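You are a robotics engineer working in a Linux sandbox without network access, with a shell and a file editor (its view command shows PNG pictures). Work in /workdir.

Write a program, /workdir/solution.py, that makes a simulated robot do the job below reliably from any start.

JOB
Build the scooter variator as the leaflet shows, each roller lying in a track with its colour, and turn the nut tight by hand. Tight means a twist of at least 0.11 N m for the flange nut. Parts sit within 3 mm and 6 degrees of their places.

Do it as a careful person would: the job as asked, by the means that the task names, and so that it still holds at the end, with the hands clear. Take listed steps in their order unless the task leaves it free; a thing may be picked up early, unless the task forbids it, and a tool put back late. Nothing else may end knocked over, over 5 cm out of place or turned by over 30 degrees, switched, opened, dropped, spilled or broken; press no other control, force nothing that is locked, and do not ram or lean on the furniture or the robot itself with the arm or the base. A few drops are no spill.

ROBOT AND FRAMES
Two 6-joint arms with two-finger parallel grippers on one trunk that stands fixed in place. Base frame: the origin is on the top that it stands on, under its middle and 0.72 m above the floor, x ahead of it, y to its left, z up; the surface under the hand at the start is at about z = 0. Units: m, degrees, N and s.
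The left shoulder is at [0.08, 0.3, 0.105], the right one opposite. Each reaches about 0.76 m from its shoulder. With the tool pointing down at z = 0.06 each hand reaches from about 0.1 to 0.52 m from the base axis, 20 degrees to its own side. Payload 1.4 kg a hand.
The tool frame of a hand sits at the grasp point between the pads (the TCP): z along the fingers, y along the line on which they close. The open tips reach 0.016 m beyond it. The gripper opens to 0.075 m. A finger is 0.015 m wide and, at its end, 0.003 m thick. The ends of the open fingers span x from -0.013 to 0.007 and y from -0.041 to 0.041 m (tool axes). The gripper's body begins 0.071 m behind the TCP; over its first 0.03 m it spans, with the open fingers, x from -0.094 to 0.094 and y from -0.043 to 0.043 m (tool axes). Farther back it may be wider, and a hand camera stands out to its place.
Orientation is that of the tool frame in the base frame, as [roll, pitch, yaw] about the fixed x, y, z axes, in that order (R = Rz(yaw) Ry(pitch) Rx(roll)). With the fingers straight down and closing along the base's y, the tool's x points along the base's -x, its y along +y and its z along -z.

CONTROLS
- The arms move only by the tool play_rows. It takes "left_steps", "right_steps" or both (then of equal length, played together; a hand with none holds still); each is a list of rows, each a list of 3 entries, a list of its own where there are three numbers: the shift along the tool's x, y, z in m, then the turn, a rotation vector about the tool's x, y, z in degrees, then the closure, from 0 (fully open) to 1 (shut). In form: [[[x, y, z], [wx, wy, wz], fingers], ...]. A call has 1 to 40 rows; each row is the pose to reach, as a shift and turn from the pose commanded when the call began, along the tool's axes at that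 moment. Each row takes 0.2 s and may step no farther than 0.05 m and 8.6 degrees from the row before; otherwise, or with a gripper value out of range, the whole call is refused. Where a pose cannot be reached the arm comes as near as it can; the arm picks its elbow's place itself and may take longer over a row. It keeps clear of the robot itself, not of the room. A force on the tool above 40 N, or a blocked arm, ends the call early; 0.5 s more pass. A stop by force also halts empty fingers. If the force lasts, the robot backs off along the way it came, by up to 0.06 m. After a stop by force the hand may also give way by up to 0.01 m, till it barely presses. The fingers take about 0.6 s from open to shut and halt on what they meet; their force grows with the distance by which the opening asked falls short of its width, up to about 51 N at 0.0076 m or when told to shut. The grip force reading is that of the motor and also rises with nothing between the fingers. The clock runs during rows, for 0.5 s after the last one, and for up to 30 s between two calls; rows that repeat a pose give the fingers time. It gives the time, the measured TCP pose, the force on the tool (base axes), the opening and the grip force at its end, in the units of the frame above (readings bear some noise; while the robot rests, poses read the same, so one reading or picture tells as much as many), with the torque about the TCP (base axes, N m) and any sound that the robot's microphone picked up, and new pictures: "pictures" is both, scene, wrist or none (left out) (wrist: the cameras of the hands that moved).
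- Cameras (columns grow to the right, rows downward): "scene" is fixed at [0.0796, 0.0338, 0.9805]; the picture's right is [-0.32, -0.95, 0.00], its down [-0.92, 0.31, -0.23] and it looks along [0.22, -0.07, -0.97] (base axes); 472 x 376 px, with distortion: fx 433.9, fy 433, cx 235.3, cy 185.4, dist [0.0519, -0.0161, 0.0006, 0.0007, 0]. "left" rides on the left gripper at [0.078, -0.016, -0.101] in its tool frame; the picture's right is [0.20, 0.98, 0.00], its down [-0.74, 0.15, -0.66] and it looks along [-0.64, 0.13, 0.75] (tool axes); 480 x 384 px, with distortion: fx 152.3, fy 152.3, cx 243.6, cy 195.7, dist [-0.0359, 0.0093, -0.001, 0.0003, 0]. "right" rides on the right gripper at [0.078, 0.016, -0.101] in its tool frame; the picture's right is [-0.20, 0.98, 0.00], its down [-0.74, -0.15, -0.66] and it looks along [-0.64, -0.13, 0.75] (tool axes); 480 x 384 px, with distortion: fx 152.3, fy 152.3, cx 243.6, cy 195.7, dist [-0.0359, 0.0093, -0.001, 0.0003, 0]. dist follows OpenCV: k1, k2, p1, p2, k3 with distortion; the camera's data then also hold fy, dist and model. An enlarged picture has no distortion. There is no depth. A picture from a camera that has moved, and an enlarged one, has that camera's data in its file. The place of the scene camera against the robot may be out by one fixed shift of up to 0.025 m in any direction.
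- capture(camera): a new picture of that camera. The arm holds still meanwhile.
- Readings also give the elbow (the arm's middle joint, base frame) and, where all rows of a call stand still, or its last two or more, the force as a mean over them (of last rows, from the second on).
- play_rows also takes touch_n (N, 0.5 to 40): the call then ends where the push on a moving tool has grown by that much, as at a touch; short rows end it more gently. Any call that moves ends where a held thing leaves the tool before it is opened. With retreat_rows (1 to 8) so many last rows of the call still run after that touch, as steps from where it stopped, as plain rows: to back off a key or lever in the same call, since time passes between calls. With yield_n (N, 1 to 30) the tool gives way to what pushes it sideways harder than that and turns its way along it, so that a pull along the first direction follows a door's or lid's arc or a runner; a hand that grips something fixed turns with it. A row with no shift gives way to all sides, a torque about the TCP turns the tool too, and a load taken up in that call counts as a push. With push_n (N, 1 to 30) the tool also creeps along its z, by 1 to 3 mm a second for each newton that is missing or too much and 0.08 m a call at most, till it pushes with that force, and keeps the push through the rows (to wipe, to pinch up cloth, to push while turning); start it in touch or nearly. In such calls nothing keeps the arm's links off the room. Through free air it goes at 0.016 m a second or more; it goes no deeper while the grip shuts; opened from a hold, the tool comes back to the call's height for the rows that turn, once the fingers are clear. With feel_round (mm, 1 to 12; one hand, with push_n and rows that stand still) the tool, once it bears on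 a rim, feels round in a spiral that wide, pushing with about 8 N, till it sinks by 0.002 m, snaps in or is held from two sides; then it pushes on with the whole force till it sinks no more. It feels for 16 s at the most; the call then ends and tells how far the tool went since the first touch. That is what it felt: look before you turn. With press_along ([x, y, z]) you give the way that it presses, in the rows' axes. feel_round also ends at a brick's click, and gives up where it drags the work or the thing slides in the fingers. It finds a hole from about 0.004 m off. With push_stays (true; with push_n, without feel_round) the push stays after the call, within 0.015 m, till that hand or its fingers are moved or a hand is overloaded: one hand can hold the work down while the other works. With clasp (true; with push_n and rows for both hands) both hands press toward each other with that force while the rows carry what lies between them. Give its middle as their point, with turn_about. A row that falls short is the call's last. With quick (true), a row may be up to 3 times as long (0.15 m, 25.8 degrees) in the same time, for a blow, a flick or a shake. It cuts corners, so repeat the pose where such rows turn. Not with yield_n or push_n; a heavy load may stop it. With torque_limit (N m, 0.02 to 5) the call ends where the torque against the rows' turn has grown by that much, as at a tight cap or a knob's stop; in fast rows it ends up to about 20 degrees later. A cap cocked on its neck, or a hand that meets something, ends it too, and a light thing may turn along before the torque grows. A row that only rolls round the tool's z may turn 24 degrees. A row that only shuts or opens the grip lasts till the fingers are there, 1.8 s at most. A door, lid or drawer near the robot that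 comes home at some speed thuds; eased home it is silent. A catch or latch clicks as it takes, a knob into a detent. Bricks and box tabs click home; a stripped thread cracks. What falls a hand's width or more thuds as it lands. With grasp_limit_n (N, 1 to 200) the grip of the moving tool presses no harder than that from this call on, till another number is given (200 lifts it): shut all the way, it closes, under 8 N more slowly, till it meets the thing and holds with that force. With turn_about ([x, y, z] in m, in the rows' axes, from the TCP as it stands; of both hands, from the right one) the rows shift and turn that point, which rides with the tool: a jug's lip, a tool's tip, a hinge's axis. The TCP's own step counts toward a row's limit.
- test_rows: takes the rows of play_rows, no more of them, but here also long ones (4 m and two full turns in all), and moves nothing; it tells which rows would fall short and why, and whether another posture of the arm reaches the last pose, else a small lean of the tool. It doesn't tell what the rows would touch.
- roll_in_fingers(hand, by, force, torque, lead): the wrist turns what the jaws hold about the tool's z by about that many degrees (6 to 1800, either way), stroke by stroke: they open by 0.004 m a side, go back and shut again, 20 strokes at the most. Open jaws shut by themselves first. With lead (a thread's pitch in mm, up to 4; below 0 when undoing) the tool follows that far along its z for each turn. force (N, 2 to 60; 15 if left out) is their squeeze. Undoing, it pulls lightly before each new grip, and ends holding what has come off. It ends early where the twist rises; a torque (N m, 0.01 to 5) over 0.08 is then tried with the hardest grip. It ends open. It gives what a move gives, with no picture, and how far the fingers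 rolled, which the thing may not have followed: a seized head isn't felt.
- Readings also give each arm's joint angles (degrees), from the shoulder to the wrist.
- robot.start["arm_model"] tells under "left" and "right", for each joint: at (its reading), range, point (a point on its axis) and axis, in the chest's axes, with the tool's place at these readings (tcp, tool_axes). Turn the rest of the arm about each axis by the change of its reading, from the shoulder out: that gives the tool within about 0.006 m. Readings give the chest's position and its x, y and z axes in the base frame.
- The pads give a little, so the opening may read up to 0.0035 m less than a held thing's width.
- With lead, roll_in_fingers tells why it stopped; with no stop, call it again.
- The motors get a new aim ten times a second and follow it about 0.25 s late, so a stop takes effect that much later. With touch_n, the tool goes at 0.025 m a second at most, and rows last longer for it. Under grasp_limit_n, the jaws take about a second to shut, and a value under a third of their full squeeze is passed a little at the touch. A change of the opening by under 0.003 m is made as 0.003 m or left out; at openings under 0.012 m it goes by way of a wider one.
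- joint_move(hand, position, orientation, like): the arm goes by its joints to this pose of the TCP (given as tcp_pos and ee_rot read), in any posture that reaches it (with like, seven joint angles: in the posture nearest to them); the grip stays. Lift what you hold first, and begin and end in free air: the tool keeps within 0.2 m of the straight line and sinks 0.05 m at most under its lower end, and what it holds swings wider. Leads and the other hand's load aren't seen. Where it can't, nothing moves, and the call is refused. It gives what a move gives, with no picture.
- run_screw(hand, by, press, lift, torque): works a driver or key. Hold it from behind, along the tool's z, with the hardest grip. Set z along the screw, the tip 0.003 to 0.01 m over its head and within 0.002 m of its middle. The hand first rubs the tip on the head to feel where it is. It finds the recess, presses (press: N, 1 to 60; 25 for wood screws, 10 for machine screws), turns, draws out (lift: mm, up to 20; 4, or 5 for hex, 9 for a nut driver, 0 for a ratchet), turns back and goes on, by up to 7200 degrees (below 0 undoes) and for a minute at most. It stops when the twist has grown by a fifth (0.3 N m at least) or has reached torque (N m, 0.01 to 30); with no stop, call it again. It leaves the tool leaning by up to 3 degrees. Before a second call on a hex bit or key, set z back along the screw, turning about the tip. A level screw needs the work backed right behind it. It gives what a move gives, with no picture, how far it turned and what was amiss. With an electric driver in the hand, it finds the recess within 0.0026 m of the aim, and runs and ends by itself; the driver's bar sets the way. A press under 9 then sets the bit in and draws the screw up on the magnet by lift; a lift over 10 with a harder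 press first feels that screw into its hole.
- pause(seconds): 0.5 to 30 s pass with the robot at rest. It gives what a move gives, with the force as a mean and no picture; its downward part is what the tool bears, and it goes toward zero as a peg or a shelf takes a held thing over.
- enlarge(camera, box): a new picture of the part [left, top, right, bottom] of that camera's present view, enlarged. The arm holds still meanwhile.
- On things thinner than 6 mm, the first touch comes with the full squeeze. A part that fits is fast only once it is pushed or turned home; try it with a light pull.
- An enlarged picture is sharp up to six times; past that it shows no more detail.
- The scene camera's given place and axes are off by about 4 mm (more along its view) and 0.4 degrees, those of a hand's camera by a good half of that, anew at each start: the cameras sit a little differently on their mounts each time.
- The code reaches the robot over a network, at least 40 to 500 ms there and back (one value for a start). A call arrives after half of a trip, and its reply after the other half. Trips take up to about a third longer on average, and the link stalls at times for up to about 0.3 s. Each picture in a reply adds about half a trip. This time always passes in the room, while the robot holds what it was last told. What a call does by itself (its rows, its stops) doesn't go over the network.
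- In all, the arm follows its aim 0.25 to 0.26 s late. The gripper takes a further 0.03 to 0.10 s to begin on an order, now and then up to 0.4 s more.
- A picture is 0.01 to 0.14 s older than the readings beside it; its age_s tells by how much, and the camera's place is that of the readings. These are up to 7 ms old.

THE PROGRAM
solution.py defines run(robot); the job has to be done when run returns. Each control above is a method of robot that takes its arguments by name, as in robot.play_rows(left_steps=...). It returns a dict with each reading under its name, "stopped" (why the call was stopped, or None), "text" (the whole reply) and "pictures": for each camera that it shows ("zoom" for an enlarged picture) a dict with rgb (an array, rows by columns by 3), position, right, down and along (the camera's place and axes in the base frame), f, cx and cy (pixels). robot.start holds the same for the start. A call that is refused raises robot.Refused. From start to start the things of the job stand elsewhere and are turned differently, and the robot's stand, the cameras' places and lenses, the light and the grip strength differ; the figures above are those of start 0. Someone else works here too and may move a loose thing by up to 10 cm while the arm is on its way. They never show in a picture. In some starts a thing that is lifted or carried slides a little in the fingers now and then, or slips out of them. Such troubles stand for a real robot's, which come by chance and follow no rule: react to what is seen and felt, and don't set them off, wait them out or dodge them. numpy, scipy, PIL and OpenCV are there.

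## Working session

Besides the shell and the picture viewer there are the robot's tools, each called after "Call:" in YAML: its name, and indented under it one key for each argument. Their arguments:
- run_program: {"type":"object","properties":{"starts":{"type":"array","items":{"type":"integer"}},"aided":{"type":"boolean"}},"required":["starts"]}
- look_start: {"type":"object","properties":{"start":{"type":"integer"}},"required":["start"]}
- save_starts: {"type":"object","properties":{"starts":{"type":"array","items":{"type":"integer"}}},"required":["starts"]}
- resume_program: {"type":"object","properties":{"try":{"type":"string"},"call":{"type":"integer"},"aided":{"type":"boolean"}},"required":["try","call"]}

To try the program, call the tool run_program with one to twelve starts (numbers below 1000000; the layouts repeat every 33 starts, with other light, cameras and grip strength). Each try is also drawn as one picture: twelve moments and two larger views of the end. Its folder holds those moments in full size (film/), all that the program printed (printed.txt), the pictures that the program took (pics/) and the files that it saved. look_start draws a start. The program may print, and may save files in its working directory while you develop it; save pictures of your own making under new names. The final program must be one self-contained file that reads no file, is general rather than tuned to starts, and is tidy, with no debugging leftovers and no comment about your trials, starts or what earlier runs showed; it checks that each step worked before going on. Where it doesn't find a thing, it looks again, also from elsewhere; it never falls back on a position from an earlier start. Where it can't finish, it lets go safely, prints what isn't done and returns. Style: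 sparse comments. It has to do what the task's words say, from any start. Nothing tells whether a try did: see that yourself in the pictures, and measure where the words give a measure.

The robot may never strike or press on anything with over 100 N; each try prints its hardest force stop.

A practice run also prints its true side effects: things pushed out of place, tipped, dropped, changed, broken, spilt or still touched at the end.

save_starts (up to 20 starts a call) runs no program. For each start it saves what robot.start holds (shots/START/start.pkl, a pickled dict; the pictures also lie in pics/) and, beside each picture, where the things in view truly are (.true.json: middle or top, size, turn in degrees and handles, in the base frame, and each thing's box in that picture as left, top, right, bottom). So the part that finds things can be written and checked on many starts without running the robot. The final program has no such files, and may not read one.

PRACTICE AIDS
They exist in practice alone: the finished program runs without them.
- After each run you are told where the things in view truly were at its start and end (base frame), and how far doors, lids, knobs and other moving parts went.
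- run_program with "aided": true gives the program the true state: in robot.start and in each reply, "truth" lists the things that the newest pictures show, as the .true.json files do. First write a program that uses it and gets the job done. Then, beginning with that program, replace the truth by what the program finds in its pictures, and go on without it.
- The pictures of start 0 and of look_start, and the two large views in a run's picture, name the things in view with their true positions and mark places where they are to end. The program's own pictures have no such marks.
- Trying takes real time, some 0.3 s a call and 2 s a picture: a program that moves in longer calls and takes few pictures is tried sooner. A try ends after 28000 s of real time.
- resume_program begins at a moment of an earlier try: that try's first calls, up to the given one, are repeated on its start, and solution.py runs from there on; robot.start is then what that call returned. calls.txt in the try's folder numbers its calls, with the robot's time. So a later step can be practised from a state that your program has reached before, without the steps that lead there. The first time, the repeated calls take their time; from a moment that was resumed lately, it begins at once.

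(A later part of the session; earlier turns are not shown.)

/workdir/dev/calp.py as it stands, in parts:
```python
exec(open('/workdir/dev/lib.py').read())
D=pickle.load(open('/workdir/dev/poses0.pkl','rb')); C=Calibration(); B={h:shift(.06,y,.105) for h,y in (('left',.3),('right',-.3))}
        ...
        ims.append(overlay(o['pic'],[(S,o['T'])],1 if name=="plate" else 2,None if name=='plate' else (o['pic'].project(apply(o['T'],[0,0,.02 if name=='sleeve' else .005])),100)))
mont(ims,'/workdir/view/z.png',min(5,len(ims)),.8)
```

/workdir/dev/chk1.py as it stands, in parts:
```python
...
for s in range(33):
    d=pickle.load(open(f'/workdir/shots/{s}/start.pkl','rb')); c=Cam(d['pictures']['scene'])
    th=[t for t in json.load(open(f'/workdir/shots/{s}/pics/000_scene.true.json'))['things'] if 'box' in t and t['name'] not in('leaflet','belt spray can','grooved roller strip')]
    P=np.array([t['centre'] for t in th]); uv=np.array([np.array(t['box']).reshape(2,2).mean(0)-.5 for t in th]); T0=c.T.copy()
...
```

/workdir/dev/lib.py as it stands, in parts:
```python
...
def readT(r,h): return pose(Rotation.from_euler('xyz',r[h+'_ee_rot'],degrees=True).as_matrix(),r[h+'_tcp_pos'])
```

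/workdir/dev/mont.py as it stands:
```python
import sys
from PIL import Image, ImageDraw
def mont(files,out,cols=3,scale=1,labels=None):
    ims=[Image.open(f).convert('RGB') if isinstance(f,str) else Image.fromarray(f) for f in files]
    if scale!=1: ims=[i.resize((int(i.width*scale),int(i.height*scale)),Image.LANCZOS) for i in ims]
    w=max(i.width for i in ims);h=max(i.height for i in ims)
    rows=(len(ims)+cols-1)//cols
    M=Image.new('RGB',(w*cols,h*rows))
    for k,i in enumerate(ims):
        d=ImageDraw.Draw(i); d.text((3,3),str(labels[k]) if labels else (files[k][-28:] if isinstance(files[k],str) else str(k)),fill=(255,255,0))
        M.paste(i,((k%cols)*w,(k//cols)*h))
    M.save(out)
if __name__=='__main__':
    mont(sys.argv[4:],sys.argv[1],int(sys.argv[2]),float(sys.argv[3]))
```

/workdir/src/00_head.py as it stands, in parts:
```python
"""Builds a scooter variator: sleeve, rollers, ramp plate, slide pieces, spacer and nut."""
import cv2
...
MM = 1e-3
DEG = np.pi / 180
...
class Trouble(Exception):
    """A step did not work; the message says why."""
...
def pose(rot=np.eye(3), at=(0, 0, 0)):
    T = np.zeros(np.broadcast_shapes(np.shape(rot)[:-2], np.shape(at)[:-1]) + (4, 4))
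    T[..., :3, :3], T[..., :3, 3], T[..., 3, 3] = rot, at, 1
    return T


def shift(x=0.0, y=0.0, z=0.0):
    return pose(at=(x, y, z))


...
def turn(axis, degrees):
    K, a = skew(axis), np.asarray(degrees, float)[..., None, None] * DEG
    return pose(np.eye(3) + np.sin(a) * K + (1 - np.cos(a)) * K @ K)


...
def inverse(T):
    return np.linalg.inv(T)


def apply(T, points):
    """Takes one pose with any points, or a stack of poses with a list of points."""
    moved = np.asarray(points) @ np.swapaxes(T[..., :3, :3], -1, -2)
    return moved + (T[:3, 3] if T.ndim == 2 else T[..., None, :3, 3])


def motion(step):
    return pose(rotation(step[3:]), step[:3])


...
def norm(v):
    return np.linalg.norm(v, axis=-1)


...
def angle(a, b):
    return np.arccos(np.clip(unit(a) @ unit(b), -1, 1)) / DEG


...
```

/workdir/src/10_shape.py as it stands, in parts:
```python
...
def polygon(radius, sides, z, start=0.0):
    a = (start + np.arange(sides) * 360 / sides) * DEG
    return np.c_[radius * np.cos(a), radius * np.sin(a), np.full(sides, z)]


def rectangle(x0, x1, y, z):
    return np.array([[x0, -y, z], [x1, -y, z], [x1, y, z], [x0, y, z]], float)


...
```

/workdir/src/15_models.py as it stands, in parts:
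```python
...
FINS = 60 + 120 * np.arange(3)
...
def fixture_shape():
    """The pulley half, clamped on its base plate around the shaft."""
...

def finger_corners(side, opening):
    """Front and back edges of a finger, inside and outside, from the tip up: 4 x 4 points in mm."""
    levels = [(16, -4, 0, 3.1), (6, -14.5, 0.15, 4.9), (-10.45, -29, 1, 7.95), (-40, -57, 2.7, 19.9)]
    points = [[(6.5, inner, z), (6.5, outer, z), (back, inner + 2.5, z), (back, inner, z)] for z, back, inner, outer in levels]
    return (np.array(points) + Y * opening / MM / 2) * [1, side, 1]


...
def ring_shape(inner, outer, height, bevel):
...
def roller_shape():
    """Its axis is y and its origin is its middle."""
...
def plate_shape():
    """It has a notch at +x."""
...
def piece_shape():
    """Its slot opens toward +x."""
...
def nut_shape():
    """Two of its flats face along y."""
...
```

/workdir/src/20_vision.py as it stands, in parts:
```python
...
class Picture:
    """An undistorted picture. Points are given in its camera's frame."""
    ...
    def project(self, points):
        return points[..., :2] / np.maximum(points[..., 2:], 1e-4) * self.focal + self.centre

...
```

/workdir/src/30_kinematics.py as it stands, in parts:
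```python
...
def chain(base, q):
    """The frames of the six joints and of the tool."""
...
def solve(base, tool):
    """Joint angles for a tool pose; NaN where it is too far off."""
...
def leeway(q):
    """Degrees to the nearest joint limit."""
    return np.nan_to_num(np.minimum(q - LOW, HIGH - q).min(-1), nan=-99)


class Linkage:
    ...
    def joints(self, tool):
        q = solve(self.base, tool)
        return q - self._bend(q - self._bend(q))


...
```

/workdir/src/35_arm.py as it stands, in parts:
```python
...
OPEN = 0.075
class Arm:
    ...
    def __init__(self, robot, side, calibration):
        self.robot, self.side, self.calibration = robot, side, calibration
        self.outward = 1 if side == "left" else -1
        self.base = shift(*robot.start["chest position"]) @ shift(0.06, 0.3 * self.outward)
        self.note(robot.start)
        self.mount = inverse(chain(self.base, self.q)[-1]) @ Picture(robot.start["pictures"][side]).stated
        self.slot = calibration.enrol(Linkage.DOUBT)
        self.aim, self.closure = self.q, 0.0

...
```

```bash
cd /workdir; export OMP_NUM_THREADS=1; cat > /tmp/a.py <<'E'
exec(open('/workdir/dev/lib.py').read())
# true scene camera from truth boxes is not needed: draw the leaflet and mast guesses through the stated camera, shifted by the fixture-free truth
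ims=[]
for s in (19,21,10,22,20,29):
    st=pickle.load(open(f'/workdir/shots/{s}/start.pkl','rb')); pic=Picture(st['pictures']['scene']); tr=json.load(open(f'/workdir/shots/{s}/pics/000_scene.true.json'))['things']
    from scipy.optimize import least_squares
    sm=[t for t in tr if max(t['size'])<.05]; P=np.array([t['centre'] for t in sm]); uv=np.array([[(t['box'][0]+t['box'][2])/2,(t['box'][1]+t['box'][3])/2] for t in sm])
    d=least_squares(lambda x:np.r_[(pic.project(apply(inverse(pic.stated@motion(x)),P))-uv).ravel(),x[:3]/.02,x[3:]/.006],np.zeros(6)).x; c=inverse(pic.stated@motion(d))
    im=cv2.resize(pic.rgb.astype(np.uint8),None,fx=1.4,fy=1.4,interpolation=cv2.INTER_CUBIC)
    def pl(P,col=(255,0,255),closed=True): cv2.polylines(im,[np.round((pic.project(apply(c,P))+.5)*1.4).astype(np.int32)],closed,col,1,cv2.LINE_AA)
    for t in tr:
        if t['name']=='leaflet':
            T=shift(*t['centre'][:2])@turn(Z,t['yaw']+90); pl(apply(T,[(-.0965,.21,0),(-.0965,-.21,0),(.035,-.21,.265),(.035,.21,.265)]))
    for z,r in ((0,45),(50,45),(100,25),(200,20),(400,20),(600,20)): pl(polygon(r,20,z)*MM)
    for h,y in (('left',.3),('right',-.3)):
        b=shift(.06,y,.105); pl(apply(shift(.06,y),rectangle(-36,36,100,5)*MM),(0,255,255))
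        F=chain(b,solve(b,readT(st,h)))
        for i,a,e,r in [(0,(0,0,-80),(10,0,0),50),(1,(0,0,0),(0,0,264),42),(2,(0,0,30),(245,0,60),40),(3,(74,0,-10),(74,0,65),38),(5,(0,0,0),(60,0,0),36),(6,(88,np.sign(y)*-16,-115),(20,0,-120),26),(6,(-70,0,-80),(-15,0,-80),26)]:
            for p in np.linspace(a,e,1+max(1,int(norm(np.subtract(a,e))/r))):
                p=apply(c@F[i],p*MM); cv2.circle(im,tuple(np.round(pic.project(p)*1.4).astype(int)),int(r*MM/p[2]*pic.focal[0]*1.4),(255,255,0),1,cv2.LINE_AA)
    ims.append(im)
mont(ims,'/workdir/view/z.png',3)
E
python3 /tmp/a.py
```

```text
Traceback (most recent call last):
  File "/tmp/a.py", line 7, in <module>
    sm=[t for t in tr if max(t['size'])<.05]; P=np.array([t['centre'] for t in sm]); uv=np.array([[(t['box'][0]+t['box'][2])/2,(t['box'][1]+t['box'][3])/2] for t in sm])
                                                                                                    ~^^^^^^^
KeyError: 'box'
```

View /workdir/view/z.png

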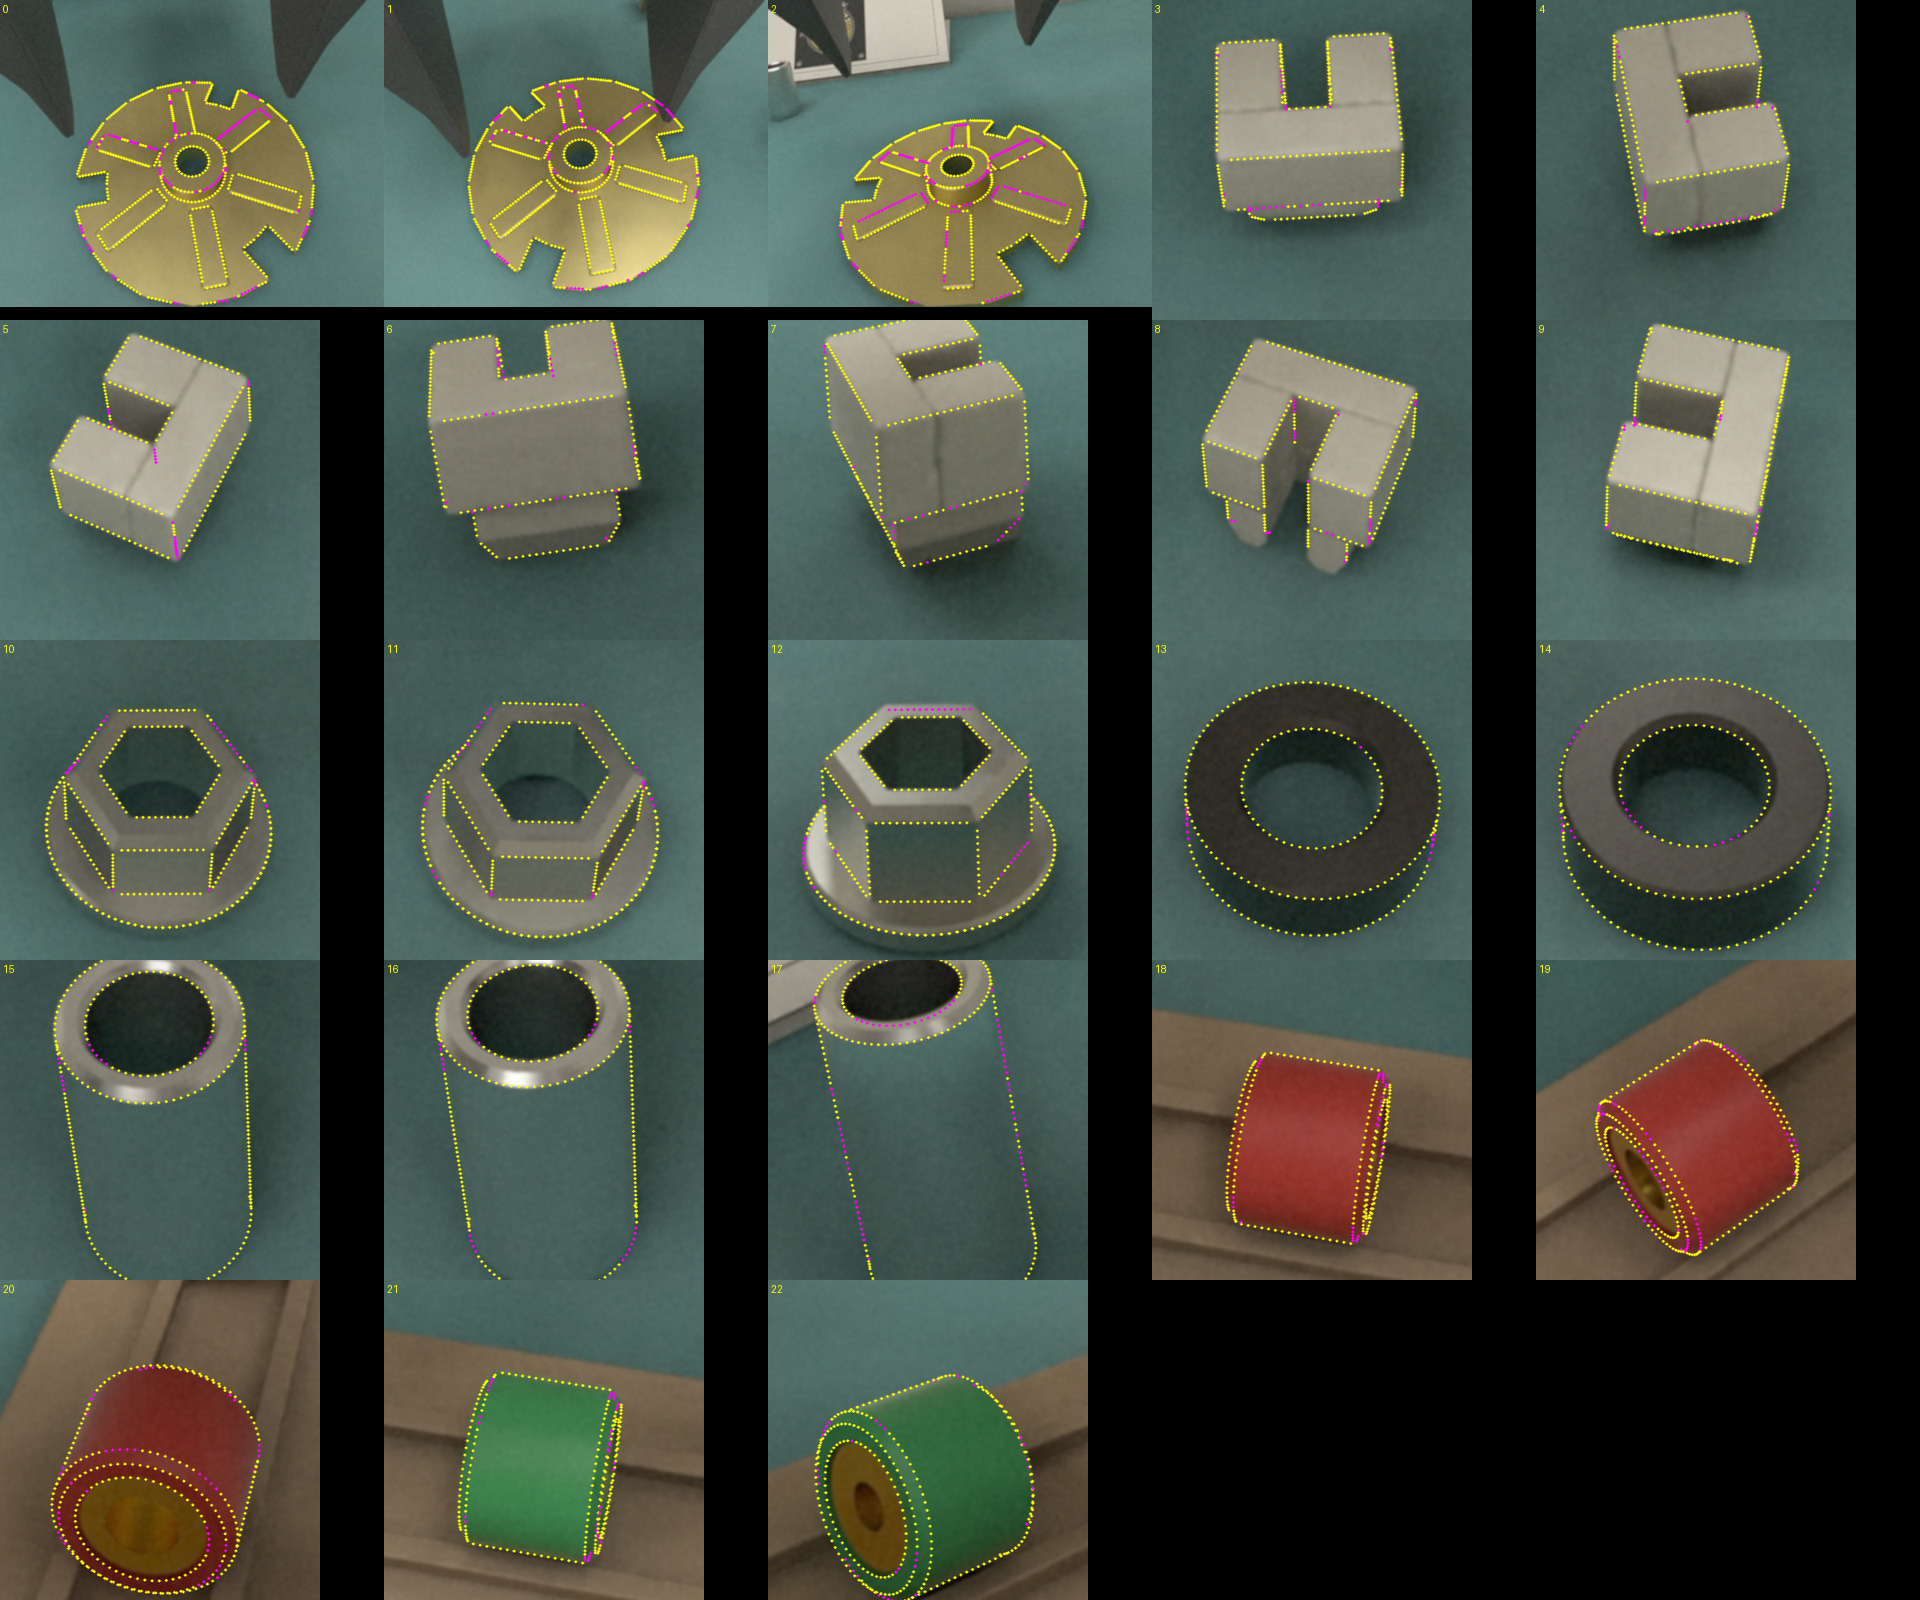

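```bash
cd /workdir; export OMP_NUM_THREADS=1; rm view/z.png; sed -i "s/if max(t\['size'\])<.05\]/if max(t['size'])<.05 and 'box' in t]/; s/(19,21,10,22,20,29)/(19,21,10)/" /tmp/a.py; python3 /tmp/a.py
```

```text
(no output)
```

View /workdir/view/z.png

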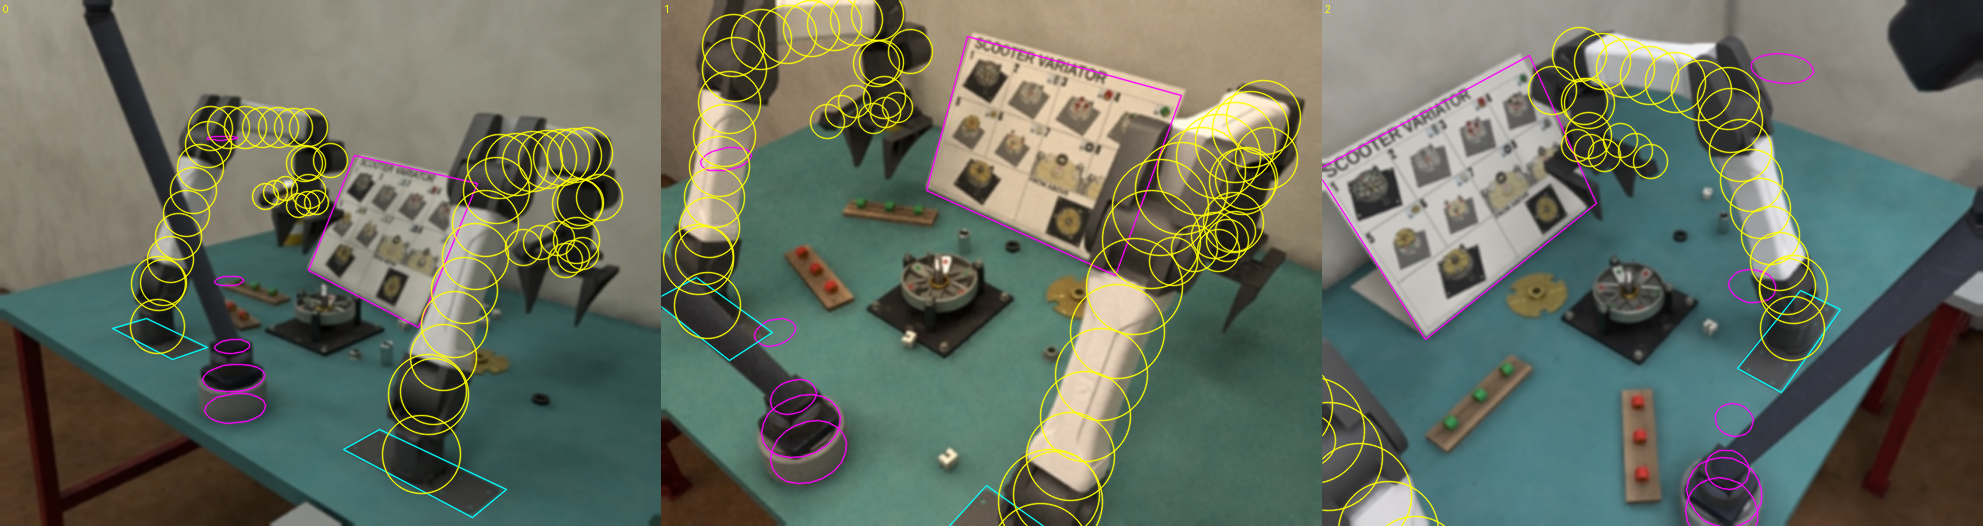

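```bash
cd /workdir; export OMP_NUM_THREADS=1; cat > src/12_solid.py <<'E'
class Solid:
    """An obstacle: a prism whose plan is a rectangle with a round margin, or only its wall. Sizes in mm."""

    def __init__(self, T, z0, z1, radius=0.0, half=(0, 0), wall=None):
        self.pose, self.back, self.sizes = T, inverse(T), (z0, z1, radius, half, wall)

    def moved(self, T):
        return Solid(T @ self.pose, *self.sizes)

    def distance(self, points):
        z0, z1, radius, half, wall = self.sizes
        p = apply(self.back, points) / MM
        x, y = np.abs(p[..., 0]) - half[0], np.abs(p[..., 1]) - half[1]
        side = np.hypot(x.clip(0), y.clip(0)) + np.maximum(x, y).clip(None, 0) - radius
        if wall:
            side = np.maximum(side, -side - wall)
        end = np.maximum(z0 - p[..., 2], p[..., 2] - z1)
        return (np.hypot(side.clip(0), end.clip(0)) + np.maximum(side, end).clip(None, 0)) * MM


E
python3 - <<'E'
s=open('/workdir/src/15_models.py').read()
s=s.replace('''def finger_corners(''','''def fixture_solids():
    solids = [Solid(pose(), 0, 6, half=(80, 80)), Solid(pose(), 0, 52.2, 56), Solid(pose(), 0, 58, 56, wall=3.6),
              Solid(pose(), 0, 74, 7), Solid(pose(), 0, 95.1, 6)]
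    solids += [Solid(shift(*corner * MM), 0, 13, 6.4) for corner in rectangle(-69, 69, 69, 0)]
    for a in FINS:
        post = turn(Z, a + 30) @ shift(62 * MM)
        solids += [Solid(turn(Z, a) @ shift(47.3 * MM), 0, 70.2, half=(5.3, 2)),
                   Solid(post, 0, 62, half=(8.5, 7)), Solid(post, 0, 68, 7)]
    return solids


def finger_corners(''')
open('/workdir/src/15_models.py','w').write(s)
E
cat > src/25_kinds.py <<'E'
# ---------------------------------------------------------------- the parts

TIP = np.array([1.2, 0, 16]) * MM
DOWN = turn(Y, 180)


def grasp(yaw, pitch, floor):
    """The tool's pose on a part's axis, with the lowest corner of the fingertips at a height of floor mm."""
    height = floor + 5.3 * abs(np.sin(pitch * DEG))
    return turn(Z, yaw) @ shift(z=height * MM) @ DOWN @ turn(Y, pitch) @ shift(0, 0, 2 * MM) @ shift(*-TIP - [0, 0, 2 * MM])


class Kind:
    """A sort of part. Its frame has z up as it lies on the table and in the variator."""

    def __init__(self, name, shape, solids, width, floor, period, rest=0.0):
        self.name, self.shape, self.solids = name, shape, solids
        self.width, self.period, self.rest = width * MM, period, rest * MM
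        self.middle = (shape.points.max(0) + shape.points.min(0)) / 2 * Z
        self.radius = norm(shape.points - self.middle).max()
        yaws = np.arange(0, 360, {60: 60, 180: 180, 360: 180}.get(period, 15))
        self.pitches = np.repeat(np.arange(-40, 41, 10.0), len(yaws))
        self.grasps = np.array([grasp(y, p, floor) for p in np.unique(self.pitches) for y in yaws])
        self.turns = turn(Z, np.arange(0, period, 10) if period else [0])


def upright(z0, z1, radius=0.0, half=(0, 0)):
    return Solid(pose(), z0, z1, radius, half)


SLEEVE = Kind("sleeve", ring_shape(7.18, 10.55, 39.2, 0.9), [upright(0, 39, 10.5)], 21, 28, 0)
RED, GREEN = (Kind(colour + " roller", roller_shape(), [Solid(turn(X, 90), -7, 7, 9)], 14, -2, 180, 19.2)
              for colour in ("red", "green"))
PLATE = Kind("ramp plate", plate_shape(), [upright(0, 3.4, 51), upright(0, 11, 14)], 28, 5, 120)
PIECE = Kind("slide piece", piece_shape(), [upright(0, 17, half=(7, 9))], 18, 9.5, 360)
SPACER = Kind("spacer", ring_shape(7.18, 12.98, 8, 0.35), [upright(0, 8, 13)], 26, 2, 0)
NUT = Kind("nut", nut_shape(), [upright(0, 2.4, 12), upright(0, 12, 9)], 17, 4.2, 60)
STOCK = {SLEEVE: 1, RED: 3, GREEN: 3, PLATE: 1, PIECE: 3, SPACER: 1, NUT: 1}
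FIXTURE = fixture_shape()


class Part:
    def __init__(self, kind, T):
        self.kind, self.pose = kind, T

    def middle(self):
        return apply(self.pose, self.kind.middle)

    def solids(self):
        return [solid.moved(self.pose) for solid in self.kind.solids]


E
cat > src/40_room.py <<'E'


# ---------------------------------------------------------------- keeping clear

# Rows of balls that cover an arm: the frame, the two ends and the radius, in mm.
ARM_BALLS = [(1, (0, 0, 110), (0, 0, 264), 46), (2, (0, 0, 40), (245, 0, 60), 40), (3, (74, 0, -10), (74, 0, 65), 38),
             (5, (0, 0, 0), (60, 0, 0), 36), (6, (88, 16, -115), (20, 0, -122), 26), (6, (88, -16, -115), (20, 0, -122), 26),
             *[(6, (x, -48, -82), (x, 48, -82), 24) for x in (-76, -44, -12)]]


def finger_points(opening):
    points = []
    for side in -1, 1:
        levels = finger_corners(side, opening)
        for lower, upper, n in zip(levels, levels[1:], (3, 4, 4)):
            for front_in, front_out, back_out, back_in in np.linspace(lower, upper, n, endpoint=False):
                count = int(min(6, (front_in[0] - back_in[0]) / 5)) + 1
                points += [*np.linspace(front_in, back_in, count), *np.linspace(front_out, back_out, count)]
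        points += list(levels[-1])
    return np.array(points) * MM


def arm_balls(frames, opening, load=None):
    """Centres and radii of balls over the arm, its fingers and the part that they hold."""
    fingers = finger_points(opening)
    centres, radii = [apply(frames[6], fingers)], [0.05 * (TIP[2] - fingers[:, 2])]
    for frame, a, b, radius in ARM_BALLS:
        row = np.linspace(a, b, 2 + int(norm(np.subtract(a, b)) / radius)) * MM
        centres.append(apply(frames[frame], row))
        radii.append(np.full(len(row), (radius + 3) * MM))
    if load is not None:
        points = load.kind.shape.points[::4]
        centres.append(apply(frames[6] @ load.pose, points))
        radii.append(np.zeros(len(points)))
    return np.concatenate(centres, -2), np.concatenate(radii)


def arm_solids(arm):
    frames = arm.linkage().frames(arm.q)
    return [Solid(frames[1], -30, 320, 50), Solid(frames[2] @ shift(0, 0, 0.045) @ turn(Y, 90), -50, 290, 55),
            Solid(frames[6], -240, 20, 70, half=(45, 0))]


class Room:
    """What is known to stand on the table."""

    def __init__(self, arms):
        self.arms, self.loose, self.built = arms, [], []
        self.fixture, self.leaflet, self.strips = None, None, []
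        self.stand = [upright(0, 52, 54), upright(0, 105, 40), Solid(shift(z=0.1) @ turn(Y, -22), 0, 900, 28)]
        for arm in arms:
            self.stand += [Solid(arm.base, -105, 50, 52), Solid(arm.base, -105, -99, half=(38, 102))]

    def solids(self, arm=None, skip=None):
        solids = self.stand + self.strips + [s for other in self.arms if other is not arm for s in arm_solids(other)]
        solids += [s for part in self.loose if part is not skip for s in part.solids()]
        if self.leaflet is not None:
            solids += [Solid(self.leaflet @ turn(Y, LEAFLET_LEAN) @ shift(0.05), -30, 302, half=(56, 216))]
        if self.fixture is not None:
            inside = fixture_solids() + [s for part in self.built if part is not skip for s in part.solids()]
            solids += [s.moved(self.fixture) for s in inside]
        return solids

    def gaps(self, arm, q, opening, load=None, skip=None):
        """The least distance between the arm and anything else, for each row of joint angles."""
        frames = arm.linkage().frames(np.atleast_2d(q))
        centres, radii = arm_balls(frames, opening, load)
        gaps = (centres[..., 2] - radii).min(1)
        hand = apply(frames[6], np.array([[-0.02, 0, -0.02]]))[:, 0]
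        bulky = radii > 0.01
        for solid in self.solids(arm, skip):
            gaps = np.minimum(gaps, (solid.distance(centres[:, bulky]) - radii[bulky]).min(1))
            near = solid.distance(hand) < 0.11
            if near.any():
                gaps[near] = np.minimum(gaps[near], (solid.distance(centres[near]) - radii).min(1))
        low = centres[:, bulky][:, -20:]
        return np.minimum(gaps, (Solid(frames[1][0], 0, 0).distance(low) + 1).min(1))

    def raised(self, arm, q, height):
        """The posture with the tool that much higher, leaning outward as far as it has to."""
        linkage = arm.linkage()
        tool = linkage.tool(q)
        across = turn(Z, q[0])[:3, 1]
        tools = pose(at=tool[:3, 3] + height * Z) @ turn(across, -np.arange(0, 61, 3)) @ pose(tool[:3, :3])
        options = linkage.joints(tools)
        free = leeway(options) > min(2, leeway(q) - 0.5)
        return options[free.argmax()] if free.any() else q

    def route(self, arm, goal, load=None, skip=None):
        """Waypoints from where the arm is to the goal, as low as they can safely be."""
        opening, linkage = max(arm.opening, OPEN * (1 - arm.closure)), arm.linkage()
        lifts = [(self.raised(arm, arm.q, h), self.raised(arm, goal, h)) for h in (0.02, 0.04, 0.06, 0.085, 0.11, 0.15)]
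        routes = [[goal]] + [[a, b, goal] for a, b in lifts]
        routes += [[a, b, goal] for a, _ in lifts for _, b in lifts]
        for a, b in lifts + [(arm.q, goal)]:
            for posture in TUCKED:
                tuck = [np.r_[q[0], posture, 0, q[5]] for q in (a, b)]
                routes += [[a, (tuck[0] + tuck[1]) / 2, b, goal], [a, *tuck, b, goal]]
        best = (-1, None)
        for index, waypoints in enumerate(sorted(routes, key=lambda w: self.length(arm, w))):
            q = np.vstack([np.linspace(a, b, 2 + int((np.abs(b - a) * [1, 1, 1, 0.6, 0.6, 0.3]).max()))
                           for a, b in zip([arm.q] + waypoints, waypoints)])
            tips = apply(linkage.tool(q), TIP[None])[:, 0]
            gaps = self.gaps(arm, q, opening, load, skip)
            wanted = np.minimum(0.016, np.minimum(0.7 * gaps[0] + 0.25 * norm(tips - tips[0]),
                                                  0.7 * gaps[-1] + 0.25 * norm(tips - tips[-1])))
            wanted = np.minimum(wanted, min(gaps[0], gaps[-1]) + 0.25 * np.minimum(norm(tips - tips[0]), norm(tips - tips[-1])))
            lowest = tips[:, 2] - (load is not None) * self.hanging(load)
            high = np.minimum(0.045, np.minimum(lowest[0] + norm((tips - tips[0])[:, :2]), lowest[-1] + norm((tips - tips[-1])[:, :2])))
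            spare = min((gaps - wanted).min(), (lowest - high + 0.003).min())
            if spare >= 0:
                return waypoints
            best = max(best, (spare, waypoints), key=lambda b: b[0])
        if best[0] < -0.008:
            raise Trouble(f"the {arm.side} arm finds no clear way")
        return best[1]

    @staticmethod
    def hanging(load):
        return 0 if load is None else max(0, apply(load.pose, load.kind.shape.points)[:, 2].max() - TIP[2])

    @staticmethod
    def length(arm, waypoints):
        q = np.array([arm.q] + waypoints)
        return norm(np.diff(chain(pose(), q)[-1][:, :3, 3], axis=0)).sum() + 0.0005 * np.abs(np.diff(q, axis=0)).sum()

    def costs(self, arm, tools, opening, rise, skip=None):
        """How awkward it is to come down by rise to each of these tool poses; infinite where it can't be done."""
        _, first, again = np.unique(tools.reshape(-1, 16).round(4) + 0.0, axis=0, return_index=True, return_inverse=True)
        unique = tools.reshape(-1, 4, 4)[first]
        q = np.array([arm.linkage().joints(shift(z=h) @ unique) for h in (0, rise / 2, rise)])
        room = leeway(q).min(0)
        costs, free = np.full(len(unique), np.inf), room > 1.5
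        if free.any():
            gaps = np.min([self.gaps(arm, level[free], opening, skip=skip) for level in q], 0) / MM
            costs[free] = np.where(gaps > 0.2, 4 / room[free] + 2 / (gaps.clip(0) + 0.5), np.inf)
        return costs[again.ravel()].reshape(tools.shape[:-2])


TUCKED = [(-8, 22, 62), (-20, 20, 60)]
LEAFLET_LEAN = 26.4
E
cat > /tmp/a.py <<'E'
exec(open('/workdir/dev/lib.py').read())
for p in [(-8,22,62),(-20,20,60),(-15,10,75),(-25,15,80),(0,0,75),(-30,30,70),(-10,-10,85)]:
    F=chain(shift(0,0,.105),np.r_[0,p,0,0.]); T=F[-1]; print(p,T[:3,3],round(angle(T[:3,2],-Z)),apply(T,[.078,0,-.101]),'elbow',F[2][:3,3])
print(len(finger_points(.02)))
E
python3 /tmp/a.py
```

```text
(-8, 22, 62) [0.251 0.    0.122] 14 [0.151 0.    0.201] elbow [-0.017  0.     0.366]
(-20, 20, 60) [0.257 0.    0.183] 30 [0.139 0.    0.232] elbow [-0.07   0.     0.353]
(-15, 10, 75) [0.231 0.    0.2  ] 20 [0.123 0.    0.269] elbow [-0.048  0.     0.36 ]
(-25, 15, 80) [0.18  0.    0.205] 20 [0.072 0.    0.273] elbow [-0.092  0.     0.344]
(0, 0, 75) [0.285 0.    0.186] 15 [0.183 0.    0.263] elbow [0.02  0.    0.369]
(-30, 30, 70) [0.174 0.    0.153] 20 [0.066 0.    0.221] elbow [-0.112  0.     0.334]
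(-10, -10, 85) [0.245 0.    0.269] 25 [0.132 0.    0.327] elbow [-0.026  0.     0.365]
252
```

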